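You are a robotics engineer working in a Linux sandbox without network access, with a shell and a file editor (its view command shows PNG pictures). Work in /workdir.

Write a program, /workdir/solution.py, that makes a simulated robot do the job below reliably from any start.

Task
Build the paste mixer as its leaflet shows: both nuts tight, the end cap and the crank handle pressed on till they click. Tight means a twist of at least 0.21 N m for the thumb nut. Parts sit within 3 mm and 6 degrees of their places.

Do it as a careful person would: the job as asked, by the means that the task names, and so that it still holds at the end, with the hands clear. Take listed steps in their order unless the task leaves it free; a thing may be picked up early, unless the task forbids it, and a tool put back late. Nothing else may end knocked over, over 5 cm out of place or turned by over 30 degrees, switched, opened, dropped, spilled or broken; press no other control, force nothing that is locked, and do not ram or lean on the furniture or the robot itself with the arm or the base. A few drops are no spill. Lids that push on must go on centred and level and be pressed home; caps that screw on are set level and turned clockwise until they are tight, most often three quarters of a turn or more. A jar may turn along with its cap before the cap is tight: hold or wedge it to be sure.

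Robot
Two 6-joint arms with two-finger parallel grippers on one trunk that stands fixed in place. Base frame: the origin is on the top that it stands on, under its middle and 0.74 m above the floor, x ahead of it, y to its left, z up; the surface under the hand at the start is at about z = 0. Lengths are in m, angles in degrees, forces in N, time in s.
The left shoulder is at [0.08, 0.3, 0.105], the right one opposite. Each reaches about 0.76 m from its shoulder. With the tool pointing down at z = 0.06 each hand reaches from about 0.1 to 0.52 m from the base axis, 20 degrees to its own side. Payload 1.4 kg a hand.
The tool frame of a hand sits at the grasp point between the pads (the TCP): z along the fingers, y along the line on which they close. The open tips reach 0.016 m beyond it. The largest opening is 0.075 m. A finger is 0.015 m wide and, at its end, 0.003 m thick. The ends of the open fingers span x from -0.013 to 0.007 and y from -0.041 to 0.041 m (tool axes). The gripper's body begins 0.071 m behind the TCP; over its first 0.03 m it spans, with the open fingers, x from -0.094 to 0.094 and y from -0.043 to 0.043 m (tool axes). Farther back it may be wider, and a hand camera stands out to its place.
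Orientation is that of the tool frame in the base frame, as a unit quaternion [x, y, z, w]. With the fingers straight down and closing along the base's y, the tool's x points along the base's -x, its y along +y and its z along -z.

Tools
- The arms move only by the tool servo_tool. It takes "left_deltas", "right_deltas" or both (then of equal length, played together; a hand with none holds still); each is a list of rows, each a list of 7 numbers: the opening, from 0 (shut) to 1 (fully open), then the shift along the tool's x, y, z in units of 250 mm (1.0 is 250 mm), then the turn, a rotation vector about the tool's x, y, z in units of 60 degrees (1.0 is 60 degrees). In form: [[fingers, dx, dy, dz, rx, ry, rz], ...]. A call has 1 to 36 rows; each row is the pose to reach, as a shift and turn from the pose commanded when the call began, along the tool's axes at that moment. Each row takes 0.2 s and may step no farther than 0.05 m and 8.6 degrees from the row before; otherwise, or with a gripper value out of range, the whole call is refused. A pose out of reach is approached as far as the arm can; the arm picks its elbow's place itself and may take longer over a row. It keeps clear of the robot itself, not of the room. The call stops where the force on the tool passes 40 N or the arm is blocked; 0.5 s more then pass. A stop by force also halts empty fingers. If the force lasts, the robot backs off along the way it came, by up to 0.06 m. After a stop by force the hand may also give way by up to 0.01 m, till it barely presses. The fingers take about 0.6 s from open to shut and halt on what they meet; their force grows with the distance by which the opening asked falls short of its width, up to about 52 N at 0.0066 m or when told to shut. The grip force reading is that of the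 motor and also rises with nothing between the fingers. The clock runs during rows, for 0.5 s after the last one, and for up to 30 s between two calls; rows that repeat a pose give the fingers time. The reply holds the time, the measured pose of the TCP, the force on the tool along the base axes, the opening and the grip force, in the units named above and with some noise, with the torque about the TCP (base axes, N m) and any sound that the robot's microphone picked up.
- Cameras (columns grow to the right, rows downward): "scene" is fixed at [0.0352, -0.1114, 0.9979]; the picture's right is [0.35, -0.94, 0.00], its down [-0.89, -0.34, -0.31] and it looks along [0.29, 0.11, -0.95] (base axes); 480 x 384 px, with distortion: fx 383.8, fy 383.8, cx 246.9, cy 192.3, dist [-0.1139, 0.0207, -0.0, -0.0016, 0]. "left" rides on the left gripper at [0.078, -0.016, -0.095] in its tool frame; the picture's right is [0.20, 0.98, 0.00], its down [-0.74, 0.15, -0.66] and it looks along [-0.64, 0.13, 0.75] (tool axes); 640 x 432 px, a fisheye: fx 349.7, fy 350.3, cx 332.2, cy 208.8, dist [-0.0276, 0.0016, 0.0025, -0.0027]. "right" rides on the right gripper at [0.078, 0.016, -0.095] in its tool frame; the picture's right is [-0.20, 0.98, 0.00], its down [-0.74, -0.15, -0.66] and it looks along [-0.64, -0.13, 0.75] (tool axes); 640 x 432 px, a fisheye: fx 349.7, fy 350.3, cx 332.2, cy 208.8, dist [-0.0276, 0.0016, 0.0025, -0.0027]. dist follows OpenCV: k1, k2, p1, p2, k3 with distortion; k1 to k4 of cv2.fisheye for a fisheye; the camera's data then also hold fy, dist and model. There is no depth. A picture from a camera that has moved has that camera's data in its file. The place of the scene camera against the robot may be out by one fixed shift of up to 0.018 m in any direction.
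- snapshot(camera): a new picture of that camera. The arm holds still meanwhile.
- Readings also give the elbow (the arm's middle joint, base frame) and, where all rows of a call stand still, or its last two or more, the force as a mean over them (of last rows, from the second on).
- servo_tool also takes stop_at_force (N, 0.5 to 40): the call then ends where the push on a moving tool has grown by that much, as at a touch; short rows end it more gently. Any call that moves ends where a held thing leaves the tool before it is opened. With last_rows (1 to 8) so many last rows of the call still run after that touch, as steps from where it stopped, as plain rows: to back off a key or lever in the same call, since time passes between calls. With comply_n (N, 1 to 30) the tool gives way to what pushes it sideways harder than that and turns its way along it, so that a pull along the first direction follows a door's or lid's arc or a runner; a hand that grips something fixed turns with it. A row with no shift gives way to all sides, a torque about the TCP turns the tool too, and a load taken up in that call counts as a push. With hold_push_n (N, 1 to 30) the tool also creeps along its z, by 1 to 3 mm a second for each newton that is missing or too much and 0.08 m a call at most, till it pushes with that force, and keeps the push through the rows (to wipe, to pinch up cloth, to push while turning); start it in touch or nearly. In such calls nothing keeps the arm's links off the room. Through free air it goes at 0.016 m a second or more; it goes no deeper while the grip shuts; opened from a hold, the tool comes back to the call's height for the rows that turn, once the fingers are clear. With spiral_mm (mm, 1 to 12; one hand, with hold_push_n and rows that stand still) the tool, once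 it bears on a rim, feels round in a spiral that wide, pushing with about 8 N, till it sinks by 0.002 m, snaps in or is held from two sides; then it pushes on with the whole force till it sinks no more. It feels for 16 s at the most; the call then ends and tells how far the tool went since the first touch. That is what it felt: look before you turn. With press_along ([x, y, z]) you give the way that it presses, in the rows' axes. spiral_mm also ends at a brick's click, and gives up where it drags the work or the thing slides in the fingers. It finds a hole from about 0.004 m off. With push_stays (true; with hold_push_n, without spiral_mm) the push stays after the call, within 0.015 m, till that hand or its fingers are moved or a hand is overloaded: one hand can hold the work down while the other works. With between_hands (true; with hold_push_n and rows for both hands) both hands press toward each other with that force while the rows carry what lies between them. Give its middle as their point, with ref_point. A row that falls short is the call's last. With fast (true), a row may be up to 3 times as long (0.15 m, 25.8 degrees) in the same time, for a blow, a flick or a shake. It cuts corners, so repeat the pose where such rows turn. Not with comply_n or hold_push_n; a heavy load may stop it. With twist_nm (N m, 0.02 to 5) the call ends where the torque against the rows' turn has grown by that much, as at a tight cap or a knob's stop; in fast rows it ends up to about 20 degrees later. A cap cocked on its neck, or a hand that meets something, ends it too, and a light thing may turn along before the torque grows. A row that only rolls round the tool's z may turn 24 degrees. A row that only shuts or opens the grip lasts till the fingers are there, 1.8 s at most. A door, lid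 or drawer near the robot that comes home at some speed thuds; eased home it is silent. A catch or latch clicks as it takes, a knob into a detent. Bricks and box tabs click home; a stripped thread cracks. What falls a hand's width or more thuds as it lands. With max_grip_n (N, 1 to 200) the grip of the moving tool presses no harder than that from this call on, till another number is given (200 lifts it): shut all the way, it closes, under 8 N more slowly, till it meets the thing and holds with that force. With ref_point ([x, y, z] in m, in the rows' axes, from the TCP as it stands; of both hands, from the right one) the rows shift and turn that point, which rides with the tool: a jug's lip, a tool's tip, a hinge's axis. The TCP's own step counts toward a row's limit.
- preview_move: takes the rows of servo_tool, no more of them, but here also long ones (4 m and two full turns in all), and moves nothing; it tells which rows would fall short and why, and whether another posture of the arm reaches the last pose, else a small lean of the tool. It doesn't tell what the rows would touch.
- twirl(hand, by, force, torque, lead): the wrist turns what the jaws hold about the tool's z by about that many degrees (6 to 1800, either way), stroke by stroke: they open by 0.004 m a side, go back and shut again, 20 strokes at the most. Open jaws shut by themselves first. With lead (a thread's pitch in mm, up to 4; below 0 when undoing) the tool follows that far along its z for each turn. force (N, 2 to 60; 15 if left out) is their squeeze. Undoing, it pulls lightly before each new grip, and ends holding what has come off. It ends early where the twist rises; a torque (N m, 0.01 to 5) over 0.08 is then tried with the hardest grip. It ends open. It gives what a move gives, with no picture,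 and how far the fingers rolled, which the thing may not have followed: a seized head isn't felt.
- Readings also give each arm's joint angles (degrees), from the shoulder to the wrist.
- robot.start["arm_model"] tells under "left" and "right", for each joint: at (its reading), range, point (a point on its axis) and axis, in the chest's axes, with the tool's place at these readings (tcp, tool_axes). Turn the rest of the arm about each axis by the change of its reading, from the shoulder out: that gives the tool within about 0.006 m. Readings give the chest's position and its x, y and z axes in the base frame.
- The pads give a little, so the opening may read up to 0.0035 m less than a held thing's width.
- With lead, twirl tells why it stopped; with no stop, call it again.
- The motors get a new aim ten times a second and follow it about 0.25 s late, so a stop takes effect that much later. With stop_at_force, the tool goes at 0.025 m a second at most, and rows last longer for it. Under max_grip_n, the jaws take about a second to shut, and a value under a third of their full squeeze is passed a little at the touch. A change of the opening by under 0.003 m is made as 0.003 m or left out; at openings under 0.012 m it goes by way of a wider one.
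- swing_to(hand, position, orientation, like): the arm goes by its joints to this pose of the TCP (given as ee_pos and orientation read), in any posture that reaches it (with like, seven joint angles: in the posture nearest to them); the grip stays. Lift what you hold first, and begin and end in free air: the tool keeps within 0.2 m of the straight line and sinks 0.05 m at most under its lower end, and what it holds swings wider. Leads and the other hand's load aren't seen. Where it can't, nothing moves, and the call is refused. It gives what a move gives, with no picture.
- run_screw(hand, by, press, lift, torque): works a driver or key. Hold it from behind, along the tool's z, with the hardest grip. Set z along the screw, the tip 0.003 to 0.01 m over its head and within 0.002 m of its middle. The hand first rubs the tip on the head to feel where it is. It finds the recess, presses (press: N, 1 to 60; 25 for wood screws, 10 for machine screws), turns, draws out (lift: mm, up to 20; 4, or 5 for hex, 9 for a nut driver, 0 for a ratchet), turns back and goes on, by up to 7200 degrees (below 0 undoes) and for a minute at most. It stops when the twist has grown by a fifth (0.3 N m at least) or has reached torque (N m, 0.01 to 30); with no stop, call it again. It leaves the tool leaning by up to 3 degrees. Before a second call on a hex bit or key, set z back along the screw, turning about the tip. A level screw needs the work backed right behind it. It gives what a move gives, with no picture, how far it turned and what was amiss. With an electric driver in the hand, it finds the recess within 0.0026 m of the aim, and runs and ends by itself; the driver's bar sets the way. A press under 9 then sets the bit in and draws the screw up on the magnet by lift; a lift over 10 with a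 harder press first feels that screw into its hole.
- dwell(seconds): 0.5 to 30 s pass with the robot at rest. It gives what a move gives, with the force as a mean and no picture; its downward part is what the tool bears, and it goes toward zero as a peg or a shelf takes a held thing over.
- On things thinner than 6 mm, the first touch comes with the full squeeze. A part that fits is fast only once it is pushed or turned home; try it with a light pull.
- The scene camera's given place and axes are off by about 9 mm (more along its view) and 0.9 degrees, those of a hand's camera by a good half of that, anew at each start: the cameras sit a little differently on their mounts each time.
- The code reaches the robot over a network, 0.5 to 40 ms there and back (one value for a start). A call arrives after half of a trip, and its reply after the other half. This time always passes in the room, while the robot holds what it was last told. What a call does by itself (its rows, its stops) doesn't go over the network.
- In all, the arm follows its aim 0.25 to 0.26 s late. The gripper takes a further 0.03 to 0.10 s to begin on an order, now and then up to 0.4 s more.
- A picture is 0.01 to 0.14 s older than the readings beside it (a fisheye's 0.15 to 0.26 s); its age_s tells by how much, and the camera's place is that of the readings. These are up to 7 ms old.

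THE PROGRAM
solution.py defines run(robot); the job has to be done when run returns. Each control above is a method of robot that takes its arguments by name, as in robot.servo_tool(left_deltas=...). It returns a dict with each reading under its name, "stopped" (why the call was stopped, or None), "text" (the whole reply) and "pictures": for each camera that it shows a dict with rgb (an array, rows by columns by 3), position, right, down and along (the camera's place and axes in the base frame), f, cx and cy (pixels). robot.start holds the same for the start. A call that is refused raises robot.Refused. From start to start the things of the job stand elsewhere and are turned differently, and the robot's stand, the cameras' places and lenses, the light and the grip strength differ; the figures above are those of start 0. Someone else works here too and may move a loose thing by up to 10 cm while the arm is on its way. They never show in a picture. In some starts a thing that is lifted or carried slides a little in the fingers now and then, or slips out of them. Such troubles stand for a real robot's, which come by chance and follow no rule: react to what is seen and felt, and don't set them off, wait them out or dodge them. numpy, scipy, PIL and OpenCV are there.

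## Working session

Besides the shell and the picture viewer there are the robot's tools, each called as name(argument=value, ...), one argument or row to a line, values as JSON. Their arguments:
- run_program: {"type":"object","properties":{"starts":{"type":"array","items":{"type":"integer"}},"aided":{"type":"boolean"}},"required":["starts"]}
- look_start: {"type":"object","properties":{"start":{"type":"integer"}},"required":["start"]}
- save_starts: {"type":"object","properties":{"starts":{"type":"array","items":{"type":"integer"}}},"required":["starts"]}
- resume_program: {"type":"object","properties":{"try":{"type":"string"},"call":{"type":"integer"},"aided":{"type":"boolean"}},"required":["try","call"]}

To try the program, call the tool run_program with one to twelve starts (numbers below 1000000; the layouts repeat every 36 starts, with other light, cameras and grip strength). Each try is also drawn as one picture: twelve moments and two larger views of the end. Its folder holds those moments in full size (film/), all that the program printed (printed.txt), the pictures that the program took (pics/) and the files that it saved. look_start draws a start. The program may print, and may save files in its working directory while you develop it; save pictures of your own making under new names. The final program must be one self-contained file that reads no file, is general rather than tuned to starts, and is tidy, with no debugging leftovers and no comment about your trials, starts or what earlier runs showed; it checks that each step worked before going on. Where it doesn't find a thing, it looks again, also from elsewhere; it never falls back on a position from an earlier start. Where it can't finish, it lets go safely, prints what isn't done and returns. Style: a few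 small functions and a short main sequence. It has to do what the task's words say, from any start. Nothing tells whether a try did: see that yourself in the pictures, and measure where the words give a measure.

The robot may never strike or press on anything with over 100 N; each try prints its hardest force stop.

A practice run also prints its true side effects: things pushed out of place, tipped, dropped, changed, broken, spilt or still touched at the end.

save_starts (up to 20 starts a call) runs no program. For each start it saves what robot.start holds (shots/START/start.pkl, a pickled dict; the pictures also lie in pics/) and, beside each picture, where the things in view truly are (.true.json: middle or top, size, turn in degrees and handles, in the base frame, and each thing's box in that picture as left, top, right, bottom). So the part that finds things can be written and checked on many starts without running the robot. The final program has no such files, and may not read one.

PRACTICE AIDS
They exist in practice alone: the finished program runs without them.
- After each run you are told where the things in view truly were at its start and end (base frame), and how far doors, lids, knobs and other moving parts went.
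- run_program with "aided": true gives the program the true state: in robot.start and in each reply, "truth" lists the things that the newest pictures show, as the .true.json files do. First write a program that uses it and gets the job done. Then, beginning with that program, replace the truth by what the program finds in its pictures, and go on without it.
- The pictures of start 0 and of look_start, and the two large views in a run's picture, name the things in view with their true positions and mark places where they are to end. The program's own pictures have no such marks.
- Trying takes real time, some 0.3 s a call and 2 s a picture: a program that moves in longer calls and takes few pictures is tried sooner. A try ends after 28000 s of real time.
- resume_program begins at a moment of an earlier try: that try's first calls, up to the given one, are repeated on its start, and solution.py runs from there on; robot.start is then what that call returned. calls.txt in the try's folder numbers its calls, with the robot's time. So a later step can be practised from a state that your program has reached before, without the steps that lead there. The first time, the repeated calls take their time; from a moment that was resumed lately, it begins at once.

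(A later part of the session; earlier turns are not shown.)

```bash
cd /workdir && cat src/60_motion.py src/65_plan.py
```

```text
# ---------------------------------------------------------------- moving

WIDEST = 75 * MM
ROW_UNITS, ROW_LIMITS = spread(250, 60), np.array([45 * MM, 8.2 * DEG])


def hand_balls(width):
    """Balls (x, y, z, radius) that cover the hand with its camera, in the tool frame."""
    balls = [[x, y, -84 - x / 14, 24 - x / 42] for x in (-6, -32, -58, -84) for y in (-33, 0, 33)]
    balls += [[-44, 0, -125, 44], [86, 12, -105, 23], [86, -12, -105, 23]]
    balls += [[x, 0, -115, 18] for x in (10, 35, 60)]
    for z in (14.5, 10, 5, -1, -8, -16, -25, -35, -46, -58):
        back, front, face, thick = (np.interp(z, FINGER[:, 0], column) for column in FINGER.T[1:])
        across = np.linspace(back + thick / 2, front - thick / 2, int((front - back) / max(5, 0.9 * thick)) + 1)
        balls += [[x, side * (width / MM / 2 + face + thick / 2), z, thick * 0.55] for x in across for side in (1, -1)]
    return np.array(balls) * MM


def arm_balls(q):
    """Centres of balls that cover the elbow, the wrist and the motor that stands out from it."""
    points, axes, _ = chain(q)
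    return np.concatenate([points[..., 2:5, :], points[..., 4:, :] - [[0.04], [0.07]] * axes[..., 4:5, :]], -2)


def room(world, points, radii, ignore=()):
    """The least gap between each set of balls and the table or any body."""
    gaps = points[..., 2].copy()
    for body in world.bodies:
        if body.known and body not in ignore:
            local = moved(inv(body.pose), points)
            near = (np.abs(local - body.middle) - body.size / 2).max(-1) < radii + 20 * MM
            for solid in body.solids if near.any() else []:
                gaps[near] = np.minimum(gaps[near], solid.gap(local[near]))
    return np.minimum((gaps - radii).min(-1), 20 * MM)


def aloofness(points):
    """How far points are from the zones round its trunk and its arms' feet that the robot keeps its hands out of."""
    beyond = lambda points, corner: norm(np.maximum(np.abs(points) - np.array(corner) * MM, 0), axis=-1)
    foot = np.abs(points) - [0.06, 0.3, 0]
    return np.min([beyond(points, [30, 30, 30]), beyond(foot, [25, 99, 42]), beyond(foot, [0, 0, 117]) - 39 * MM], 0) - 21 * MM


def through(points):
    """Closely spaced joint angles along straight legs."""
    legs = [np.linspace(a, b, int(norm((b - a) * [3, 3, 3, 2, 2, 1]) / (5 * DEG)) + 2)[1:] for a, b in zip(points, points[1:])]
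    return np.vstack([points[0], *legs])


def thinned(path):
    """As few of the poses as the limits for one row allow."""
    kept = [path[0]]
    for here, beyond in zip(path[1:], path[2:]):
        if (norm(to_twist(inv(kept[-1]) @ beyond).reshape(2, 3), axis=1) > ROW_LIMITS).any():
            kept.append(here)
    return np.array(kept[1:] + [path[-1]])


class Arm(Rig):
    """Moves one arm. Poses are true ones, in the base frame; aim is the pose last commanded, as the motors read."""

    def __init__(self, world, robot, side):
        super().__init__(world, side)
        self.robot, self.opening, self.load, self.blocked = robot, WIDEST, None, []
        self.mirror = np.array([self.sign, 1, 1, 1, self.sign, self.sign])
        self.read(robot.start)
        self.aim, self.lead, self.adrift = forward(self.reading), np.zeros(6), False

    def read(self, reply):
        tool = pose(reply[self.side + "_ee_pos"], Rotation.from_quat(reply[self.side + "_orientation"]).as_matrix())
        self.reply, self.reading, self.width = reply, inverse(inv(self.root) @ tool), reply[self.side + "_grip_width"]
        self.assume(self.reading, self.width)

    def ask(self, control, **arguments):
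        try:
            reply = control(**arguments)
        except self.robot.Refused as refusal:
            raise Setback(str(refusal))
        self.world.clicks += any(sound in str(reply.get("heard")) for sound in ("snap", "click"))
        return reply

    def snap(self):
        """Pictures are a little older than the readings, so the arm comes to rest first."""
        self.read(self.ask(self.robot.dwell, seconds=0.5))
        self.view = View(self, self.ask(self.robot.snapshot, camera=self.side)["pictures"][self.side])
        return self.view

    def play(self, path, **options):
        """Sends poses as rows. Returns why the arm stopped early, if it did."""
        for poses in np.array_split(path, -(-len(path) // 36)):
            rows = np.c_[np.full(len(poses), self.opening / WIDEST), to_twist(inv(self.aim) @ poses) / ROW_UNITS]
            self.read(self.ask(self.robot.servo_tool, **{self.side + "_deltas": rows.tolist()}, **options))
            if self.reply["stopped"] or "out of reach" in self.reply["text"]:
                self.aim, self.adrift = forward(self.reading), True
                return self.reply["stopped"] or "out of reach"
            self.aim = poses[-1]
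        return None

    def follow(self, points, **options):
        return self.play(thinned(forward(through([inverse(self.aim), *points]))), **options)

    def room(self, T, width=None, ignore=(), laden=True):
        balls = hand_balls(max(self.width, self.opening) if width is None else width)
        own = (aloofness(moved(self.root @ forward(self.reading_for(T)), balls[:, :3])) - balls[:, 3]).min(-1)
        if self.load and laden:
            balls = np.vstack([balls, np.insert(moved(self.load.local, self.load.points), 3, self.load.sway, 1)])
        joints = moved(self.foot.pose, arm_balls(inverse(inv(self.foot.pose) @ T)))
        points, radii = np.concatenate([moved(T, balls[:, :3]), joints], -2), np.r_[balls[:, 3], 60 * MM, [42 * MM] * 4]
        return np.minimum(own, room(self.world, points, radii, (self.hand, *self.fingers, self.load, *ignore)))

    def route(self, goal):
        """Joint angles to pass on a free way to the goal; the detour grows until there is one."""
        start = inverse(self.aim)
        gaps = lambda q: np.minimum(self.room(self.pose_at(q)), 12 * MM + 0.2 * fold(q))
        ends = gaps(np.array([start, goal]))
        for detour in np.linspace(0, 1, 250) ** 0.7:
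            shares = np.array([[RANDOM.uniform(0, 0.4)], [RANDOM.uniform(0.6, 1)]])
            sideways = RANDOM.normal([0, -40, -10, 0, 0, 0], [15, 20, 25, 20, 15, 15], (2, 6)) * DEG
            points = [start, *np.clip(start + shares * (goal - start) + detour * sideways, LOW + DEG, HIGH - DEG), goal]
            path = through(points)
            places = forward(path)[:, :3, 3]
            away = norm(places[:, None] - places[[0, -1]], axis=2)
            if (gaps(path) > np.minimum((ends - MM + 0.15 * away).min(1), 12 * MM)).all():
                return points[1:]
        return None

    def travel(self, goal):
        self.lead = np.zeros(6)
        self.get_clear()
        way = self.route(goal)
        stopped = self.follow(way) if way else "no free way for the arm"
        if stopped:
            if not self.load:
                self.blocked.append(self.pose_at(goal))
            raise Setback(stopped)
        if self.adrift:
            T = self.root @ self.aim
            note("drift", show(inv(self.aim) @ forward(self.reading)))  #DEV
            self.read(self.ask(self.robot.swing_to, hand=self.side, like=self.reply[self.side + "_joint angles"],
                               position=T[:3, 3].tolist(), orientation=Rotation.from_matrix(T[:3, :3]).as_quat().tolist()))
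            note("after", show(inv(self.aim) @ forward(self.reading)))  #DEV
            self.adrift = False
        self.expect_at(self.pose_at(goal))

    def expect_at(self, T):
        """Backs off if the hand is farther from the pose than friction and its load account for."""
        allowed = 6 * MM + (1.8 if self.load else 0.6) * DEG * norm((T - self.root)[:3, 3])
        if self.adrift or norm((self.hand.pose - T)[:3, 3]) > allowed:
            self.lead = np.zeros(6)
            self.blocked.append(T)
            self.lift(5 * MM)
            raise Setback("something is in the arm's way")

    def glide(self, *poses, opening=None, pace=10 * MM, **options):
        """Sets the fingers, then moves the hand along straight lines through the poses, by so much a row at most."""
        path = [self.aim]
        if opening is not None:
            path, self.opening = 2 * path, min(opening, WIDEST)
        for T in poses:
            q = self.reading_for(T) + self.lead
            start, goal = path[-1], forward(np.clip(q, LOW, HIGH))
            if norm((goal - forward(q))[:3, 3]) > 6 * MM:
                raise Setback("the arm does not reach so far")
            twist = to_twist(inv(start) @ goal)
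            count = int(max(norm(twist[:3]) / pace, norm(twist[3:]) / ROW_LIMITS[1] / (3 if options.get("fast") else 1))) + 1
            path += list(start @ from_twist(np.outer(np.arange(1, count + 1) / count, twist)))
        return self.play(np.array(path[1:]), **options)

    def leaning(self, T, force):
        """The pose to make for, so that the hand exerts a force while something holds it at T."""
        q = self.reading_for(T)
        return self.pose_at(q + lead_for(q, force))

    def lift(self, height, **options):
        """Raises the hand by so much, or as far as the arm reaches."""
        poses = rise(np.linspace(0, height, 9)) @ self.hand.pose
        reached = np.cumprod(slack(self.reading_for(poses[1:])) > 0)
        self.glide(poses[reached.sum()], pace=15 * MM, **options)

    def get_clear(self):
        """Raises the hand, and what it holds, off the posts and out from between things."""
        heights = np.arange(0, 131, 10) * MM
        gaps = np.minimum(self.room(rise(heights) @ self.hand.pose), 12 * MM)
        passable = np.cumprod(gaps > min(gaps[0], 3 * MM) - 3 * MM)
        height = heights[np.where(passable, gaps - 0.01 * heights, -np.inf).argmax()]
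        if height:
            self.lift(height)

    def settle(self, T, within):
        """Goes to the pose and leads the command until friction leaves the hand's load close enough, seen from above."""
        load = self.load.local if self.load else np.eye(4)
        for _ in range(7):
            held_back = self.glide(T) or norm((self.aim - forward(self.reading))[:3, 3]) > 6.5 * MM
            if held_back or norm(((self.hand.pose - T) @ load)[:3, 3] * [1, 1, 0.4]) < within:
                break
            self.lead = np.clip(self.lead + 0.5 * (self.reading_for(T) - self.reading), -1.5 * DEG, 1.5 * DEG)

    def park(self):
        """Draws the arm back, and outward as far as the wall allows."""
        goals = np.radians([[yaw, -40, 112, 84, 0, 0] for yaw in (25, 10)]) * self.mirror
        goal = goals[self.room(self.pose_at(goals), WIDEST).argmax()]
        if norm(goal - self.reading) > 5 * DEG:
            self.travel(goal)

    @property
    def empty(self):
        return self.width < 1.8 * MM

    @property
    def pads(self):
        return self.hand.pose @ pose(PAD)

    @property
    def other(self):
        return next(arm for arm in self.world.arms if arm is not self)
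# ---------------------------------------------------------------- choosing grips

TIPS = np.array([[7.3, 0, 15.7], [-3.8, 0, 15.7], [-16, 0, 2]]) * MM
GRIPS = {"long sleeve": (20, 41), "short sleeve": (20, 17), "bush": (18, 8.4), "drive gear": (18, 33),
         "small gear": (20, 19.2), "nut": (29.5, 10.5), "cap": (18, 9.7), "beater": (13, 74), "handle": (29, 20),
         "crank": (22, 8.4), "deck": (54, 1), "cover": (44, 1), "bowl": (17, 47.5)}
ENDWAYS = {"beater": (57, 11.7), "handle": (15, -1)}
CRANK_PIN = np.array([THROW, 0, 22]) * MM


def pointing(place, azimuth, tilt):
    """Hand poses with the pads at a place; the fingers lean from straight down toward the azimuth."""
    return pose(place, turn(2, azimuth) @ turn(1, -tilt) @ np.diag([-1.0, 1, -1])) @ pose(-PAD)


def grips(part, T):
    """Ways to hold the part where it rests at T, as hand poses in the part's frame."""
    width, height = np.array(GRIPS[part.name]) * MM
    tilts = np.radians(np.arange(-40, 61, 5) + RANDOM.uniform(-5, 5))[:, None]
    around = np.radians(np.arange(0, 360, 15) + RANDOM.uniform(0, 15))
    if lies(T):
        spot = T @ pose(CRANK_PIN if part.name == "crank" else height * UP)
        rolls = spot @ spin(np.radians([0, -20, 20])) @ inv(spot)
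        hands = rolls[:, None, None] @ pointing(spot[:3, 3], heading(T[:3, 2]) + np.array([0, np.pi]), tilts)
    elif part.name == "bowl":
        rims = T @ spin(around) @ pose([0, 55.5 * MM, height], turn(0, -16 * DEG))
        hands = rims[:, None, None] @ pointing(0 * UP, np.array([0, np.pi]), tilts[6:15:2]) @ pose([6 * MM, 0, 11 * MM])
    elif part.name in ("deck", "cover"):
        places = [[x * MM, 0, height + z * MM] for x in range(-45, 46, 15) for z in (0, 6)]
        hands = T @ pointing(np.array(places)[:, None, None], np.array([0, np.pi]), tilts[2:19:2])
    elif part.name == "crank":
        places = [[x * MM, 0, height] for x in (4, 4, 14, 14)] + len(around) * [CRANK_PIN]
        hands = T @ pointing(np.array(places), np.r_[0, np.pi, 0, np.pi, around], tilts[2:19:2])
    else:
        hands = pointing(moved(T, height * UP)[0], around, tilts[2::2])
    hands = hands.reshape(-1, 4, 4)
    pad = moved(hands, PAD)[:, 0, 2]
    tip = moved(hands, TIPS)[..., 2].min(1)
    roll = np.abs(hands[:, 2, 1]) * lies(T)
    lowest = moved(T, part.points)[:, 2].min()
    floor = lowest * (lowest > 13 * MM and part.name not in FRAMEWORK)
    held = inv(T) @ rise(np.maximum(pad - 7.2 * MM, floor + 1.2 * MM + roll * (width / 2 + 7 * MM)) - tip) @ hands
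    if lies(T):
        balls = hand_balls(width)
        held = held[(part.solids[0].gap(moved(held, balls[:, :3])) > balls[:, 3] - MM).all(1)]
    if part.name in ENDWAYS:
        z, out = np.array(ENDWAYS[part.name]) * MM
        hands = pose([0, out, z], turn(0, -np.pi / 2)) @ pointing(0 * UP, np.array([0, np.pi]), 0)
        held = np.vstack([held, *(spin(around)[:, None] @ hands)])
    return held


def poorness(part, T, held):
    """How ill each grip suits fitting the part: askew, far from its middle, or with no sight of the mixer."""
    place, sight = moved(held, PAD)[:, 0], held[:, 2, :3] @ [-0.64, 0, 0.75]
    cost = (np.arccos(-held[:, 2, 2].clip(-1, 1)) / (45 * DEG)) ** 2 + 6 * np.maximum(sight + 0.3, 0)
    if lies(T):
        cost += 10 * np.abs((T @ held)[:, 2, 1]) + 10 * np.abs(held[:, 2, 1])
    if part.name in ("deck", "cover"):
        cost += (place[:, 0] / (35 * MM)) ** 2 + place[:, 2] / (8 * MM)
    if part.name == "crank":
        cost += (place[:, 0] / (14 * MM)) ** 2
    return cost


def strain(arm, T, lifts):
    """How awkward it is for the arm to hold the hand at each pose and at the given heights above it."""
    q = arm.reading_for(rise(np.array(lifts))[:, None] @ T)
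    spare = slack(q).min(0)
    cost = 0.5 * np.exp(-spare / (8 * DEG)) + ((q[0, :, 4:] / np.radians([60, 150])) ** 2).sum(1)
    return np.where(spare > DEG, cost + 8 * (spare < 4 * DEG) + np.exp(-fold(q).min(0) / (10 * MM)), np.inf)


def crowding(arm, T, width, ignore):
    """How close the hand comes to other things on its way down to each pose."""
    gap = arm.room(rise(np.array([3, 18, 38]) * MM)[:, None] @ T, width, (arm.other.hand, *arm.other.fingers, *ignore), False)
    cost = 3 * np.exp(-gap / (3.5 * MM)).sum(0) + 8 * (gap.min(0) < 2.5 * MM)
    for blocked in arm.blocked if len(T) else []:
        cost += 8 * np.exp(-np.sum((to_twist(inv(blocked) @ T) / spread(50, 25)) ** 2, 1))
    return np.where(gap.min(0) > -3 * MM, cost, np.inf)


def best_carry(arm, part, T, goals, lift, held=None, aside=0.0):
    """The cheapest way for an arm to take the part from T to one of the goals: cost, grip and goal."""
    width, best = GRIPS[part.name][0] * MM, (np.inf, None, None)
    if held is None:
        held = grips(part, T)
        hands = T @ held @ pose([0, aside, 0])
        cost = poorness(part, T, held) + strain(arm, hands, [0, 40 * MM])
        cost[np.abs(aside * hands[:, 2, 1]) > 3 * MM] = np.inf
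        good = np.argsort(cost)[:min(np.isfinite(cost).sum(), 200)]
        held, cost = held[good], cost[good] + crowding(arm, hands[good], width + 11 * MM + 2 * abs(aside), [part])
    else:
        held, cost = held[None], np.zeros(1)
    hands = (goals[:, None] @ held).reshape(-1, 4, 4)
    cost = np.tile(cost, len(goals)) + strain(arm, hands, [-10 * MM, lift + 10 * MM + part.sway])
    order = np.argsort(cost)[:min((cost < 60).sum(), 900)]
    while len(order) and cost[order[0]] + 5 < best[0]:
        batch, order = order[:60], order[60:]
        total = cost[batch] + crowding(arm, hands[batch], width + 7 * MM, [part])
        if total.min() < best[0]:
            goal, grip = divmod(batch[total.argmin()], len(held))
            best = total.min(), held[grip], goals[goal]
    return best


def resting_places(part, rests, count):
    """Poses for the part on bare table, well clear of everything else."""
    world = part.world
    free = cv2.distanceTransform(np.uint8(world.bare & ~taken(world, [part])), cv2.DIST_L2, 5) * CELL
    cells = np.argwhere((free > 35 * MM) & (np.abs(MAP_X[:, None] - 0.32) < 0.18) & (np.abs(MAP_Y - 0.05) < 0.5))
    cells = cells[RANDOM.integers(len(cells), size=10 * count)]
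    places = pose(np.c_[MAP_X[cells[:, 0]], MAP_Y[cells[:, 1]], 0 * cells[:, 0]], turn(2, RANDOM.uniform(0, 7, len(cells))))
    places = places @ np.array(rests)[RANDOM.integers(len(rests), size=len(places))]
    cells = np.int32((moved(places, part.points)[..., :2] - [MAP_X[0], MAP_Y[0]]) / CELL)
    return places[free[cells[..., 0], cells[..., 1]].min(1) > 22 * MM][:count]


def plan_carry(part, goals, lift):
    """Arm and grip for the next carry, how far aside the hand comes down, and the stop on the table if one is needed."""
    arms, T = part.world.arms, part.pose
    plans = [(*best_carry(arm, part, T, goals, lift)[:2], None, arm, 0.0) for arm in arms]
    rests = part.rests[:2] if lies(T) else part.rests[:1] if T[2, 2] > 0 else part.rests[1:2]
    for k, stop in enumerate(resting_places(part, rests, 200)):
        if min(plan[0] for plan in plans) < 5 + k / 6:
            break
        aside = RANDOM.uniform(-1, 1) * min(32 - GRIPS[part.name][0] / 2, 24) * MM * (k > 10) * (k % 2)
        stops = stop @ spin(np.arange(8 if part.name in ROUND and not (lies(stop) and lies(T)) else 1) * np.pi / 4)
        first = min(((*best_carry(arm, part, T, stops, 30 * MM, None, aside), arm) for arm in arms), key=lambda plan: plan[0])
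        if np.isfinite(first[0]):
            second = min(best_carry(arm, part, stop, goals, lift)[0] for arm in arms)
            plans.append((0.4 * first[0] + min(second, 30) + 2 + abs(aside) / (12 * MM), *first[1:], aside))
    cost, held, stop, arm, aside = min(plans, key=lambda plan: plan[0])
    note("plan", part.name, arm.side, "cost %.1f" % cost, "" if stop is None else "stop", len(plans), "tilt", None if held is None else round(np.arccos(-held[2, 2]) / DEG), "aside %.0f" % (aside / MM))  #DEV
    if not np.isfinite(cost):
        find(part)
        raise Setback("no grip reaches the " + part.name)
    return arm, held, aside, stop


def cheapest(world, hands, cost, task):
    """The arm and the hand pose that do a task at the least cost."""
    costs = np.array([cost(arm) for arm in world.arms])
    side, index = np.unravel_index(costs.argmin(), costs.shape)
    note(task, world.arms[side].side, "cost %.1f" % costs.min(), "tilt", round(np.arccos(-hands[index, 2, 2]) / DEG))  #DEV
    if not np.isfinite(costs.min()):
        raise Setback("no hand can " + task)
    return world.arms[side], hands[index]


def plan_nudge(bowl, seat):
    """The arm and the hand pose with which the back of the shut fingers has best pushed the bowl to its seat."""
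    rims = seat.pose @ spin(np.radians(np.arange(0, 360, 6))) @ pose([0, 60.3 * MM, 44 * MM])
    hands = rims[:, None, None] @ pointing(0 * UP, np.array([0, np.pi]), np.radians(np.arange(-20, 41, 15))[:, None])
    hands = hands[unit((rims - seat.pose)[:, :2, 3]) @ unit((bowl.pose - seat.pose)[:2, 3]) > 0.3].reshape(-1, 4, 4)
    aslant = norm(unit(moved(inv(seat.pose) @ hands, PAD)[:, 0, :2]) - unit(seat.offset(bowl)[:2]), axis=1)
    cost = lambda arm: strain(arm, hands, [0, 30 * MM]) + crowding(arm, hands, 0, [bowl]) + 10 * aslant**2
    return cheapest(bowl.world, hands, cost, "shift the bowl")


def plan_stroke(nut, seat):
    """The arm and the hand poses, about the upright nut, of the best clockwise stroke."""
    plans = []
    for arm in nut.world.arms:
        for tilt in range(0, 51, 5):
            held = pointing(11.5 * MM * UP, np.radians(np.arange(360, -360, -10)), tilt * DEG)
            cost = strain(arm, seat.pose @ held, [0, 35 * MM]) + crowding(arm, seat.pose @ held, 46 * MM, [nut]) / 4
            cost[1:][np.abs(np.diff(arm.reading_for(seat.pose @ held)[:, 5])) > 1] = np.inf
            for count in range(5, 22, 2):
                means = np.lib.stride_tricks.sliding_window_view(cost, count).mean(1)
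                plans.append((means.min() + (tilt / 30) ** 2 + 50 / count, arm, held[means.argmin():][:count:2]))
    cost, arm, held = min(plans, key=lambda plan: plan[0])
    note("stroke", arm.side, "cost %.1f" % cost, "tilt", round(np.arccos(-held[0, 2, 2]) / DEG), "degrees", 20 * len(held) - 20)  #DEV
    if not np.isfinite(cost):
        raise Setback("no hand can turn the nut")
    return arm, held


def plan_press(part):
    """The arm and the hand pose that best set the shut fingertips on top of the part."""
    top = moved(part.pose, part.size[2] * UP)[0]
    if part.name == "handle":
        top -= 4 * MM * part.parent.pose[:3, 0]
    hands = pointing(top, np.radians(np.arange(0, 360, 15)), np.radians(np.arange(10, 51, 5))[:, None]).reshape(-1, 4, 4)
    hands[:, :3, 3] += top - moved(hands, TIPS[0])[:, 0]
    bend = lambda arm: np.array([norm(lead_for(q, 25 * UP)[3:]) for q in arm.reading_for(hands)]) / (6 * DEG)
    cost = lambda arm: strain(arm, hands, [-15 * MM, 25 * MM]) + crowding(arm, hands, 30 * MM, [part]) + bend(arm) ** 2
    return cheapest(part.world, hands, cost, "press the " + part.name)


def plan_pull(handle):
    """The arm and the hand pose that best grip the fitted handle, across the crank."""
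    azimuths = heading(handle.parent.pose[:3, 0]) + np.radians(np.add.outer([0, 180], np.arange(-45, 46, 15))).ravel()
    hands = pointing(moved(handle.pose, 22 * MM * UP)[0], azimuths, np.radians(np.arange(-20, 61, 5))[:, None]).reshape(-1, 4, 4)
    askew = (hands[:, :3, 1] @ handle.parent.pose[:3, 0]) ** 2 + poorness(handle, handle.pose, inv(handle.pose) @ hands)
    cost = lambda arm: strain(arm, hands, [0, 40 * MM]) + crowding(arm, hands, 36 * MM, [handle]) + askew
    return cheapest(handle.world, hands, cost, "pull the handle")
```

```bash
cd /workdir && cat src/70_look.py src/90_main.py
```

```text
# ---------------------------------------------------------------- looking

SWEEP = ([(yaw, -35, 108, 84, 0, 0) for yaw in (25, 0, -25, -50)]
         + [(-10, -25, 100, 84, -25, roll) for roll in (-45, -90)]
         + [(yaw, -25, 100, 84, 25, -90) for yaw in (-25, 5, 35, 65, 95)]
         + [(yaw, 12, 70, 80, -25, 90) for yaw in (20, 0, -20, -40, -60)]
         + [(-65, -15, 95, 84, -20, 100)])


def sweep(arm, stray, earlier=()):
    """Pictures of the whole table from high above, but for those taken earlier. The arm strays by so many degrees."""
    views = []
    arm.other.park()
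    arm.opening = 20 * MM
    for yaw, *others in SWEEP:
        goal = np.radians([yaw + RANDOM.uniform(-stray, stray), *others]) * arm.mirror
        fresh = all(view.arm is not arm or norm(view.reading - goal) > 10 * DEG for view in earlier)
        if fresh and arm.room(arm.pose_at(goal)) > 19 * MM:
            arm.travel(goal)
            views.append(arm.snap())
    arm.park()
    return views


def sight_fingers(arm):
    """Finds how the camera sits on the hand, from the fingers against the wall."""
    arm.follow([np.radians([0, 5, 70, 75, 0, 0]), np.radians([-10, -40, 90, 50, 0, 0]) * arm.mirror])
    for opening in (75, 50, 28):
        arm.glide(opening=opening * MM)
        view = arm.snap()
        shares = [match(view, finger)[0] for finger in arm.fingers]
        note("fingers", np.round(shares, 2))  #DEV
    arm.park()


def add_obstacle(world, solids, T=np.eye(4)):
    obstacle = Body(world, "obstacle", solids, known=True)
    obstacle.local = T
    return obstacle


def landmark(body, views, doubt, near=None):
    """Finds a large thing that lies across in front of the robot."""
    world, before = body.world, body.world.saved()
    across = [T @ spin(np.pi * (T[1, 0] > 0)) for T in guesses(body, views, near) if abs(T[0, 0]) < 0.6][:3]
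    best = 0.6, before
    for T in (T @ pose([slide * doubt * MM, 0, 0]) for slide in (0, -2, 2, -4, 4) for T in across):
        if best[0] < 0.8:
            world.restore(before)
            lay(body, T, doubt, 5)
            shares = [match(view, body)[0] for view in best_views(body, views, 20)]
            note(body.name, np.round(shares, 2))  #DEV
            best = max(best, (np.median(shares[:8] or 0), world.saved()), key=lambda outcome: outcome[0])
    world.restore(best[1])
    world.now()
    if best[1] is before:
        raise Setback("the %s is nowhere to be seen" % body.name)


def side_wall(views, nearest):
    """How far to the left the dark line runs where table and wall meet."""
    strip = cv2.GaussianBlur(top_view(views, 0)[np.abs(MAP_X - 0.35) < 0.2, :, 0], (0, 0), 2)
    profile = np.median(cv2.erode(strip, np.ones((1, 5))), 0)
    return max(nearest, MAP_Y[np.where(np.abs(MAP_Y - nearest - 0.1) < 0.1, profile, np.inf).argmin()])


def map_clutter(world, views):
    """Notes whatever else of wood or copper stands about."""
    plan = top_view(views, 12 * MM)
    known = np.uint8(taken(world))
    brown = np.uint8(likeness(plan[..., 1:], (tone(WOOD) - tone(GREY))[1:]) > 0.75) & ~known
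    fringe = cv2.dilate(known, np.ones((9, 9)))
    tall = cv2.morphologyEx(brown, cv2.MORPH_OPEN, np.ones((13, 13)))
    for mask, height in ((tall, 100), (brown & ~cv2.dilate(tall, np.ones((9, 9))), 12)):
        for contour in cv2.findContours(mask, cv2.RETR_EXTERNAL, cv2.CHAIN_APPROX_SIMPLE)[0]:
            if np.ptp(contour, axis=0).max() * CELL > 45 * MM and not fringe[contour[..., 1], contour[..., 0]].all():
                add_obstacle(world, [Solid(GLOSS, [0, height], (contour[:, 0, ::-1] * CELL + [MAP_X[0], MAP_Y[0]]) / MM)])


def survey(world, stray):
    """Calibrates both arms on the mixer's base, then finds the walls and the parts."""
    base, leaflet = world.all("base")[0], world.all("leaflet")[0]
    base.known = False
    for arm in world.arms:
        sight_fingers(arm)
    views = [view for arm in world.arms for view in sweep(arm, stray)]
    landmark(base, views, 15)
    base.fitted = True
    landmark(leaflet, views, 30, base.centre + [0.3, 0, 0])
    left = side_wall(views, leaflet.centre[1] + 0.5)
    world.wall.local[1, 3], world.area = left - 0.01, (MAP_Y < left - 0.03) & (MAP_Y > left - 1.13)
    add_obstacle(world, WALL, pose([leaflet.centre[0] + 0.1, 0, 0]))
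    world.now()
    for view in sweep(world.arms[0], 0, views):
        match(view, base)
        views.append(view)
    twins = world.all("cap") + world.all("bush")
    for body in world.bodies:
        if not body.known and body not in twins:
            locate(body, views)
    tell_apart(twins, views)
    map_clutter(world, views)
    world.bare = world.area & ~plot(world.all("deck") + world.all("cover"))
    world.now()


def look(arm):
    """Takes a picture and matches the mixer, which may have been nudged. Returns the matched share."""
    mixer, view = arm.world.framework, arm.snap()
    in_sight = sum(Outline(view, body).length for body in mixer) > 200
    jolts = {mixer[0]: spread([2, 2, 0], [0, 0, 1]), arm.hand: spread([2, 2, 1], 0.6)}
    share = track(view, mixer, jolts, enough=0.5 * in_sight)
    return share if in_sight else 1.0


def viewpoints(arm, place, distance, steepest=10, flattest=60):
    """Joint angles from which the camera has a free sight of a place, the nearest first."""
    count = 3000
    T = pointing(0 * UP, RANDOM.uniform(-np.pi, np.pi, count), RANDOM.uniform(-35, 45, count) * DEG)
    T = T @ spin(RANDOM.uniform(-50, 50, count) * DEG, 0)
    eye, spot = np.moveaxis(moved(T @ arm.camera.local, np.array([0 * UP, distance * unit(np.array([0, -0.27, 1]))])), 1, 0)
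    T[:, :3, 3] += place - spot
    q, slope = arm.reading_for(T), np.arccos((eye - spot)[:, 2] / distance) / DEG
    good = np.flatnonzero((slack(q) > 3 * DEG) & (fold(q) > 0) & (slope > steepest) & (slope < flattest))[:150]
    good = good[arm.room(T[good]) > 15 * MM]
    good = good[np.argsort(norm(q[good] - arm.reading, axis=1))]
    return q[good], (place + eye - spot)[good]


def views_of(arm, place, distance, count, ignore=(), **slopes):
    """Pictures of a place from different sides."""
    views, (options, eyes) = [], viewpoints(arm, place, distance, **slopes)
    while len(views) < count and len(options):
        apart = 0.0
        if backdrop(arm.world, eyes[0], 0.9 * place + 0.1 * eyes[:1], (arm.hand, *arm.fingers, *ignore))[0][0]:
            arm.other.park()
            arm.travel(options[0])
            views.append(arm.snap())
            apart = 0.5 * distance
        others = norm(eyes - eyes[0], axis=1) > apart
        options, eyes = options[others], eyes[others]
    return views


def view_from_above(body):
    arm = body.world.nearest_arm(body.centre)
    for distance, viewer in ((0.2, arm), (0.25, arm), (0.25, arm.other), (0.28, arm)):
        for view in views_of(viewer, body.centre, distance, 1, arm.world.bodies, steepest=0, flattest=10):
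            return view
    raise Setback("no camera gets above the " + body.name)


def find_mixer(arm):
    base = arm.world.all("base")[0]
    views = views_of(arm, base.centre * [1, 1, 0], 0.36, 4, arm.world.bodies, flattest=45)
    landmark(base, views, 15, base.centre)


def look_for(part, place, distance):
    """Searches for the part round a place or, given none, all over the table."""
    if place is None:
        views = [view for arm in part.world.arms for view in sweep(arm, 8)]
    else:
        arm = part.world.nearest_arm(place)
        arm.other.park()
        views = views_of(arm, place, distance, 3, [part], steepest=20 if part.known else 10, flattest=45)
    if views:
        locate(part, views, place)
        part.world.now()
    return part.known


def look_closer(part):
    """Tells whether closer looks agree on where the part is."""
    for _ in range(3):
        before = part.centre
        if not look_for(part, before, 0.19) or norm(part.centre - before) < 7 * MM:
            return part.known
    part.known = False
    return False


def find(part):
    """Looks for a part that is not where it was thought: near that place, behind the stand, on the mixer, all over."""
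    world, before = part.world, part.centre
    places = [before * [1, 1, 0] + 20 * MM * UP] if norm(before[:2]) > 50 * MM else []
    places += [stand.centre + [0.07, 0, 0] for stand in world.all("stand") if stand.known]
    places += [base.centre * [1, 1, 2] for base in world.all("base") if part.handled]
    part.known = part.fitted = False
    if not any(look_for(part, place, 0.26) and (not part.handled or look_closer(part)) for place in places + [None]):
        raise Setback("the %s is nowhere to be seen" % part.name)
    part.trusted = norm(part.centre - before) < 6 * MM
# ---------------------------------------------------------------- the job

def steps(world):
    """The leaflet: each part, how it goes on, and where."""
    base, deck, drive, crank = (world.all(name)[0] for name in ("base", "deck", "drive gear", "crank"))
    for x in (-POST, POST):
        yield "long sleeve", fit, Seat(base, x, 16, 115)
    ring = Seat(base, 0, 16, 10)
    yield "bowl", fit_bowl, ring
    yield "deck", fit, Seat(base, 0, 72, 59, ways=1)
    yield "bush", fit, Seat(deck, PIN, 6, 20)
    for x, phase in ((-BEARING, 0), (BEARING, 15)):
        yield "beater", fit, Seat(deck, x, -50, 56, ways=12, phase=phase)
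    yield "drive gear", fit, Seat(deck, PIN, 14, 12, ways=4)
    for beater in sorted(world.all("beater"), key=lambda body: norm(body.centre - drive.centre)):
        yield "small gear", fit, Seat(beater, 0, 64, 18.5, ways=4)
    for x in (-POST, POST):
        yield "short sleeve", fit, Seat(base, x, 78, 53)
    yield "cover", fit, Seat(base, 0, 108, 47, ways=1)
    for x in (-POST, POST):
        yield "nut", screw_on, Seat(base, x, 113, 18)
    drive.recast(max(drive.pose @ spin(np.arange(4) * np.pi / 2), key=lambda T: T[:3, 0] @ base.pose[:3, 0]))
    yield "crank", fit_crank, Seat(drive, 0, 49, 20, ways=1)
    yield "cap", press_on, Seat(drive, 0, 59, 10)
    pin = Seat(crank, THROW, 10, 20)
    yield "handle", press_on, pin
    yield "handle", level_crank, pin
    yield "bowl", centre_bowl, ring


def free_hands(world):
    """Puts down what a hand still holds, or looks for it if it has fallen."""
    for arm in world.arms:
        part = arm.load
        if part and arm.empty:
            arm.load = None
            part.attach(world)
            find(part)
        elif part:
            put_aside(arm, part)
            find(part)
        elif not arm.opening:
            arm.glide(opening=44 * MM)


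def persist(action, *arguments, tries=10):
    """Does something, afresh after each setback. Tells whether it got done."""
    for _ in range(tries):
        try:
            action(*arguments)
            return True
        except Setback as trouble:
            print("Setback:", trouble)
            note("SETBACK", trouble)  #DEV
    return False


def install(world, name, skill, seat):
    """One step of the leaflet, with the nearest loose part of its kind."""
    free_hands(world)
    if not seat.part:
        loose = [body for body in world.all(name) if not body.fitted]
        seat.part = min(loose, key=lambda body: (not body.known, norm(body.centre - seat.pose[:3, 3])))
    if not seat.part.known:
        find(seat.part)
    skill(seat.part, seat)


def withdraw(world):
    free_hands(world)
    for arm in world.arms:
        arm.park()


def assemble(world):
    """Returns what is left undone, if anything."""
    first = resume(world)  #DEV
    if first < 0 and not any(persist(survey, world, stray, tries=1) for stray in (0, 8, 8)):
        return "everything"
    for k, (name, skill, seat) in enumerate(steps(world)):
        if k < first: continue  #DEV
        checkpoint(world, k, name)  #DEV
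        if not persist(install, world, name, skill, seat):
            return "the %s and all that follows it" % name
    return None


def new_world(robot):
    """The robot and the parts, all still to be found. The side wall counts as near till it has been seen."""
    world = World()
    for side in ("left", "right"):
        add_obstacle(world, FOOT, Arm(world, robot, side).root)
    add_obstacle(world, TRUNK)
    world.wall = add_obstacle(world, WALL, pose([0.3, 0.42, 0]) @ spin(np.pi / 2))
    for name, solids in SHAPES.items():
        for _ in range(1 + (name in PAIRS)):
            Body(world, name, solids)
    return world


def run(robot):
    world = new_world(robot)
    undone = assemble(world)
    persist(withdraw, world)
    print("Not done: %s." % undone if undone else "The paste mixer is built.")
```

```bash
cd /workdir && cat src/80_skills.py
```

```text
# ---------------------------------------------------------------- handling

TIGHT = 0.33
TWISTS = {"small gear": [0, -5, 5, -12, 12, -21, 21, -31, 31, -41, 41], "crank": [0, -3, 3, -7, 7, -14, 14, -22, 22]}


class Seat:
    """Where a part belongs on another one (mm), how far it slides down to there, and how many turns of it fit."""

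    def __init__(self, parent, x, z, depth, ways=24, phase=0):
        self.parent, self.depth, self.ways, self.part = parent, depth * MM, ways, None
        self.local, self.clicks = pose([x * MM, 0, z * MM], turn(2, phase * DEG)), parent.world.clicks

    @property
    def pose(self):
        return self.parent.pose @ self.local

    @property
    def clicked(self):
        return self.parent.world.clicks > self.clicks

    def turns(self, ways=None):
        return self.pose @ spin(np.linspace(0, 2 * np.pi, ways or self.ways, endpoint=False))

    def offset(self, part):
        return (inv(self.pose) @ part.pose)[:3, 3]

    def hand(self, part, height, twist=0.0):
        """The hand's pose that holds the part so high above the seat."""
        return self.pose @ rise(height) @ spin(twist) @ inv(part.local)


def approach(arm, part, held, opening):
    """Brings the open fingers round the part, looking at it on the way down. Returns the grip."""
    arm.other.park()
    arm.opening = opening
    arm.travel(arm.reading_for(rise(40 * MM) @ part.pose @ held))
    for height, doubt, least in ((35 * MM, 3, 0.4), (12 * MM, 1, 0.2)):
        arm.glide(rise(height) @ part.pose @ held)
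        arm.expect_at(rise(height) @ part.pose @ held)
        look(arm)
        part.loosen(spread([doubt, doubt, 0], [0, 0, doubt * (part.name not in ROUND or lies(part.pose))]), pose(part.centre))
        share = match(arm.view, part, 0.4)[0]
        note("  seen %.2f" % share)  #DEV
        if share < least and not part.trusted:
            arm.lift(40 * MM - height)
            find(part)
            raise Setback("the %s was not where it had been seen" % part.name)
        if part.name in GEARS:
            T = part.pose @ held
            sight_square(arm.view, part)
            held = inv(part.pose) @ T
    arm.settle(rise(2 * MM) @ part.pose @ held, 1.0 * MM)
    arm.glide(part.pose @ held)
    arm.expect_at(part.pose @ held)
    look(arm)
    match(arm.view, part)
    return held


def grasp(arm, part):
    part.attach(arm.hand)
    arm.load, part.handled, part.fitted, part.trusted = part, True, False, False
    arm.glide(opening=0, max_grip_n=200)


def pick(arm, part, held, aside):
    """Grips the part, which the pads draw to their middle, and lifts it."""
    width, shift = GRIPS[part.name][0] * MM, pose([0, aside, 0])
    held = approach(arm, part, held @ shift, width + 11 * MM + 2 * abs(aside)) @ inv(shift)
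    part.local = part.local @ held @ shift @ inv(held)
    arm.way_back = part.pose, inv(held)
    grasp(arm, part)
    note("gripped", part.name, "width %.1f" % (arm.width / MM), "off", show(inv(held) @ inv(part.local))[:3], err(part))  #DEV
    if arm.width > width + 5 * MM:
        let_go(arm)
        find(part)
        raise Setback("the fingers met something wider than the " + part.name)
    part.loosen(spread([1, 3, 1], [2, 2, 2]) * (1 + abs(aside) / (15 * MM)), arm.pads)
    part.tie(arm.hand, arm.hand.pose @ inv(held), spread([99, 0.5, 99], [3, 99, 9]), arm.pads)
    if part.name == "bowl":
        part.local = inv(held)
    arm.lift(40 * MM)
    check_load(arm)


def check_load(arm):
    """Checks that the part is still in the fingers and looks how. Returns how well the mixer matched."""
    part = arm.load
    before = part.local  #DEV
    mixer = look(arm)
    if arm.empty:
        raise Setback("the %s is not in the fingers" % part.name)
    part.loosen(spread(0.2, 0.4), arm.pads)
    share = 1 if part.name == "bowl" else track(arm.view, [part], {part: spread([3, 0.3, 3], [1, 8, 1])}, arm.pads)
    note("  held %.2f" % share, show(pose(-PAD) @ part.local @ inv(before) @ pose(PAD)), "w %.1f mixer %.2f" % (arm.width / MM, mixer), err(part))  #DEV
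    if share < (0.1 if part.name == "small gear" else 0.3) or arm.width > (GRIPS[part.name][0] + 3) * MM:
        raise Setback("the %s sits badly in the fingers" % part.name)
    return mixer


def sight_seat(arm, seat):
    """Looks at the held part and at what it goes on."""
    if check_load(arm) < 0.25:
        find_mixer(arm)
        raise Setback("the mixer was not where it had been seen")
    if seat.parent.name not in FRAMEWORK:
        seat.parent.loosen(spread([0.3, 0.3, 0], 0.3))
        track(arm.view, [seat.parent], {seat.parent: spread([1.5, 1.5, 0.3], [2, 2, 4 * (seat.parent.name not in ROUND)])})
        note("  parent %.2f" % match(arm.view, seat.parent, 9)[0], show(seat.parent.local), err(seat.parent))  #DEV


def line_up(arm, part, seat):
    """Brings the held part just above the mouth of its seat."""
    if part.name == "beater":
        edgewise = arm.width > 8.4 * MM
        part.recast(part.pose @ spin(wrapped(heading(part.local[1]) + edgewise * np.pi / 4, np.pi / 2)))
    cost, _, goal = best_carry(arm, part, None, seat.turns(), seat.depth, inv(part.local))
    if cost > 10 and part.name in ROUND:
        goal = best_carry(arm, part, None, seat.turns(120), seat.depth, inv(part.local))[2]
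    if goal is None:
        raise Setback("the %s cannot reach its place in this grip" % part.name)
    seat.local = inv(seat.parent.pose) @ goal
    for clearance in (10 * MM, 20 * MM):
        arm.travel(arm.reading_for(seat.hand(part, seat.depth + clearance + part.sway)))
        for height, within in ((6 * MM + part.sway, 1.2 * MM), (3 * MM, 0.6 * MM)):
            arm.glide(seat.hand(part, seat.depth + height))
            sight_seat(arm, seat)
            arm.settle(seat.hand(part, seat.depth + height), within)
        note("  lined up", seat.offset(part) / MM)  #DEV
        if norm(seat.offset(part)[:2]) < 8 * MM:
            return
        arm.lift(25 * MM)
    raise Setback("something keeps the %s from its place" % part.name)


def sink(arm, part, seat, twist):
    """Lowers the held part till it bears on something, and returns its height above the seat."""
    while True:
        goal = max(seat.offset(part)[2] - 8 * MM, -6 * MM)
        arm.glide(seat.hand(part, goal, twist), pace=3.5 * MM)
        height = seat.offset(part)[2]
        if height - goal > 5.5 * MM or height < 0 or arm.empty:
            note("  sunk", seat.offset(part) / MM, "twist %.0f" % (twist / DEG), arm.reply[arm.side + "_force"], err(part))  #DEV
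            return height


def rub(arm, part, seat, twist):
    """Slides the held part to and fro on what it bears on, from corner to corner, till it drops."""
    start, force = seat.offset(part), 1.2
    T = seat.hand(part, start[2] - MM, twist)
    for angle in np.radians([45, 233, 37, 135, 323, 127, 280, 80, 190, 0]):
        arm.glide(arm.leaning(T, seat.pose[:3, :3] @ turn(2, angle) @ [force, 0, -2]), pace=4 * MM)
        note("   rub", show(inv(seat.pose) @ part.pose))  #DEV
        shift = seat.offset(part) - start
        if shift[2] < -2 * MM:
            return True
        force = min(force * (1.25 if norm(shift) < 3 * MM else 0.8), 2.5)
    return False


def ease_down(arm, part, seat, floor):
    """Lowers the held part onto its seat; where it catches, it is rubbed about, then lifted and tried afresh."""
    low_catch = part.name in ("cover", "beater")
    for tries, twist in enumerate(np.radians(TWISTS.get(part.name, [0, 0, 0, 0]))):
        if tries:
            height = seat.offset(part)[2]
            above = max(height, seat.depth * (height > seat.depth - 6 * MM)) + 3.5 * MM
            T = seat.hand(part, above, twist)
            if slack(arm.reading_for(T)) < 0 or arm.room(T, laden=False) < -MM:
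                continue
            arm.lead = np.zeros(6)
            arm.lift(above - height + MM)
            part.loosen(spread([1, 0.2, 1], [1, 3, 1]), arm.pads)
            sight_seat(arm, seat)
            arm.settle(seat.hand(part, above, twist), 0.8 * MM)
        while sink(arm, part, seat, twist) > floor + min(2.5 + tries, 4 if low_catch else 6) * MM and not arm.empty:
            if not rub(arm, part, seat, twist):
                break
        else:
            return
    raise Setback("the %s does not go down" % part.name)


def let_go(arm):
    part = arm.load
    arm.lead = np.zeros(6)
    arm.glide(arm.hand.pose)
    part.attach(arm.world)
    arm.load = None
    arm.lift(35 * MM, opening=max(GRIPS[part.name][0] * MM, arm.width) + 7 * MM)


def set_down(arm, T):
    """Puts the held part on the table."""
    part = arm.load
    arm.travel(arm.reading_for(rise(30 * MM) @ T @ inv(part.local)))
    for height in range(12, -7, -3):
        arm.glide(rise(height * MM) @ T @ inv(part.local))
        if (part.pose - T)[2, 3] > (height + 4) * MM:
            break
    let_go(arm)
    lay(part, T, 3, 5)
    match(arm.snap(), part)


def put_aside(arm, part):
    """Puts the held part on a free spot, or failing that back where it was taken."""
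    for rest in RESTS[part.name]:
        rolls = rest @ spin(np.arange(12 if lies(rest) else 1) * np.pi / 6)
        stop = best_carry(arm, part, None, resting_places(part, rolls, 400), 30 * MM, inv(part.local))[2]
        if stop is not None:
            return set_down(arm, stop)
    source, part.local = arm.way_back
    set_down(arm, source)


def fetch(part, seat):
    """Picks the part up in a grip that reaches its seat, by way of the table if need be. Returns the arm."""
    for _ in range(4):
        arm, held, aside, stop = plan_carry(part, seat.turns(), seat.depth)
        pick(arm, part, held, aside)
        if stop is None:
            return arm
        set_down(arm, stop)
    raise Setback("the %s cannot be brought to its place" % part.name)


def insert(part, seat, floor=0.0):
    """Slides the part onto its seat. Returns the arm, its fingers still shut."""
    arm = fetch(part, seat)
    try:
        line_up(arm, part, seat)
        ease_down(arm, part, seat, floor)
    except Setback:
        dropped_onto_seat = arm.empty and norm(seat.offset(part)[:2]) < 5 * MM
        if not dropped_onto_seat:
            raise
    if norm(seat.offset(part)[:2]) > 7 * MM:
        raise Setback("the %s has gone down beside its place" % part.name)
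    return arm


def confirm(arm, part, seat, floor=0.0):
    """Looks whether the part sits on its seat, or so high above it at most."""
    part.attach(seat.parent)
    part.local = rise(min(floor - seat.offset(part)[2], 0)) @ part.local
    part.loosen(spread(0.5, 0.5))
    jolt = spread([1.5, 1.5, 3], [2, 2, 4 * (part.name not in ROUND)])
    look(arm)
    share = track(arm.view, [part], {part: jolt})
    if share < 0.45:
        views = views_of(arm, pivot(part, part.pose)[:3, 3], 0.24, 3, [part])
        share = np.mean([track(view, [part], {part: 2 * jolt}) for view in views] or 0)
        arm.world.now()
    elif part.name in SQUARES:
        sight_square(arm.view, part)
    note("FITTED", part.name, "%.2f" % share, show(inv(seat.pose) @ part.pose), err(part))  #DEV
    if share < 0.35 and not part.fitted:
        find(part)
        raise Setback("the %s has not stayed in its place" % part.name)
    if norm(seat.offset(part)[:2]) > 8 * MM or norm(seat.offset(part)) > floor + 8 * MM:
        raise Setback("the %s is not quite home" % part.name)
    if floor == 0:
        part.loosen(spread([0, 0, 0.5], [0.5, 0.5, 0]))
        part.tie(seat.parent, seat.pose, spread([0.6, 0.6, 0.2], [0.3, 0.3, 99]))
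    part.fitted = True


def fit(part, seat, floor=0.0):
    arm = insert(part, seat, floor)
    let_go(arm)
    confirm(arm, part, seat, floor)


def nudge(bowl, seat):
    """Pushes the bowl's rim in small steps, till the fingers are where the rim belongs."""
    arm, T = plan_nudge(bowl, seat)
    out, aim = unit((moved(T, PAD)[0] - seat.pose[:3, 3]) * [1, 1, 0]), norm(seat.offset(bowl)) + MM
    beside = pose((aim + 7 * MM) * out) @ T
    arm.other.park()
    arm.opening = 0
    arm.travel(arm.reading_for(rise(25 * MM) @ beside))
    arm.settle(beside, 1.5 * MM)
    look(arm)
    while aim > -12 * MM:
        arm.glide(pose(aim * out) @ T, pace=2 * MM)
        short = (arm.pads - T @ pose(PAD))[:3, 3] @ out
        note("   push %.1f %.1f" % (aim / MM, short / MM))  #DEV
        if short < 0.3 * MM:
            break
        aim -= np.clip(0.7 * short, 0.6 * MM, 2 * MM)
    arm.glide(beside, rise(25 * MM) @ beside)
    arm.glide(opening=30 * MM)


def centre_bowl(bowl, seat, within=2.2 * MM):
    """The ring leaves the bowl too much play, so it is checked from above and nudged till it is in the middle."""
    for tries in range(8):
        sight_rim(view_from_above(bowl), bowl, seat)
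        note("   RIM", seat.offset(bowl) / MM, err(bowl))  #DEV
        if norm(seat.offset(bowl)) < max(within, (1.2 + tries / 6) * MM):
            return
        nudge(bowl, seat)
    raise Setback("the bowl does not come to rest in the middle")


def fit_bowl(bowl, seat):
    arm = fetch(bowl, seat)
    line_up(arm, bowl, seat)
    arm.settle(seat.hand(bowl, 1.5 * MM), 0.5 * MM)
    let_go(arm)
    confirm(arm, bowl, seat)
    centre_bowl(bowl, seat, 1.3 * MM)


def fit_crank(crank, seat):
    """Leaves the crank over the post, which bears it when the handle is pressed on. It droops within its play."""
    arm = insert(crank, seat)
    angle = heading((inv(crank.pose) @ crank.world.all("base")[0].pose)[:3, 0])
    arm.glide(rise(MM) @ crank.pose @ spin(angle) @ inv(crank.local))
    seat.parent.local = seat.parent.local @ spin(heading((inv(seat.pose) @ crank.pose)[:3, 0]))
    let_go(arm)
    confirm(arm, crank, seat)
    for body in (seat.parent, crank):
        body.local = body.local @ spin(2 * DEG, 1)
    crank.loosen(spread([0.6, 0.6, 0.2], [1, 1.5, 2]))


def spin_down(arm, nut, seat, held):
    """Spins the nut down in a grip that slips once it bears. Returns the twist that reads while it runs free."""
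    drags = []
    for count in range(170 // (len(held) - 1)):
        stroke = seat.pose @ rise(np.clip(seat.offset(nut)[2], 0, 8 * MM)) @ held
        if count % 4 == 0:
            arm.settle(stroke[0], 1.5 * MM)
            look(arm)
            nut.loosen(spread([0.2, 0.2, 2], 0))
            match(arm.view, nut)
        arm.glide(*stroke[1:], opening=0, max_grip_n=30, fast=True)
        drags.append(arm.reply[arm.side + "_moment"][2])
        arm.glide(*stroke[-2::-1], opening=44 * MM, fast=True)
        if drags[-1] > min(np.median(drags), 0.1) + 0.15 and seat.offset(nut)[2] < 4.5 * MM:
            break
    note("  drags", drags, seat.offset(nut) / MM, err(nut))  #DEV
    return min(np.percentile(drags, 30), 0.12)


def tighten(arm, seat, held, free):
    """Turns the nut on slowly in a firm grip. Tells whether its twist has become enough."""
    for _ in range(12):
        arm.glide(seat.pose @ held, opening=44 * MM)
        twists = [free]
        for angle in np.radians(np.arange(4, 41, 4)):
            arm.glide(seat.pose @ spin(-angle) @ held, opening=0, max_grip_n=200)
            twists.append(arm.reply[arm.side + "_moment"][2])
            note("  tighten %.2f" % twists[-1], (inverse(arm.aim) - arm.reading)[3:] / DEG, [t["yaw"] for t in D.truth if t["name"] == "thumb nut"])  #DEV
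            if np.mean(twists[-2:]) - free > TIGHT:
                return True
    return False


def screw_on(nut, seat):
    if not nut.fitted:
        fit(nut, seat, 9 * MM)
    arm, held = plan_stroke(nut, seat)
    arm.other.park()
    arm.opening = 44 * MM
    arm.travel(arm.reading_for(seat.pose @ rise(35 * MM) @ held[0]))
    tight = tighten(arm, seat, held[len(held) // 2 - 1], spin_down(arm, nut, seat, held))
    arm.glide(arm.hand.pose, rise(35 * MM) @ arm.hand.pose, opening=44 * MM)
    if not tight:
        raise Setback("the nut does not get tight")
    confirm(arm, nut, seat)


def bear_down(arm, seat):
    """Presses straight down, harder and harder, till something clicks or the hand slips."""
    T = arm.hand.pose
    for force in range(3, 40, 3):
        sunk = np.clip((arm.hand.pose - T)[2, 3], -10 * MM, 0)
        stopped = arm.glide(arm.leaning(rise(sunk) @ T, -force * UP), pace=4 * MM)
        shift = (arm.hand.pose - T)[:3, 3]
        note("  press", force, shift / MM, arm.reply[arm.side + "_force"], [(t["centre"][2], t["yaw"], t["tilt"]) for t in D.truth if t["name"] in ("crank arm", "crank handle", "end cap")])  #DEV
        if stopped or seat.clicked or norm(shift * [2, 2, 1]) > 20 * MM:
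            break
    arm.glide(arm.hand.pose)


def press_on(part, seat):
    """Starts the part on its pin, then presses it home with the shut fingers."""
    if not part.fitted:
        fit(part, seat, 3 * MM)
    if not seat.clicked:
        arm, T = plan_press(part)
        arm.other.park()
        arm.travel(arm.reading_for(rise(20 * MM) @ T))
        arm.glide(rise(8 * MM) @ T, opening=0)
        arm.settle(rise(4 * MM) @ T, 0.8 * MM)
        arm.glide(T)
        bear_down(arm, seat)
        arm.glide(rise(20 * MM) @ T)
        arm.glide(opening=30 * MM)
        part.fitted = seat.clicked
        confirm(arm, part, seat, 3 * MM)
        if not seat.clicked:
            arm.blocked.append(T)
            raise Setback("the %s has not clicked" % part.name)


def level_crank(handle, seat):
    """Pressing the handle on wedges the crank askew within its play. A light pull sets it level again."""
    arm, T = plan_pull(handle)
    handle.trusted = True
    approach(arm, handle, inv(handle.pose) @ T, 36 * MM)
    hub = seat.parent.pose
    arm.glide(opening=0, max_grip_n=15)
    tilts("before")  #DEV
    arm.glide(hub @ spin(-7 * DEG, 1) @ inv(hub) @ arm.hand.pose, pace=2 * MM)
    tilts("pulled")  #DEV
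    arm.lift(35 * MM, opening=36 * MM)
    seat.parent.loosen(spread([1, 1, 0.3], [1, 2, 8]))
    handle.tie(seat.parent, seat.pose, spread(0.5, [9, 9, 99]))
    confirm(arm, handle, seat)
```

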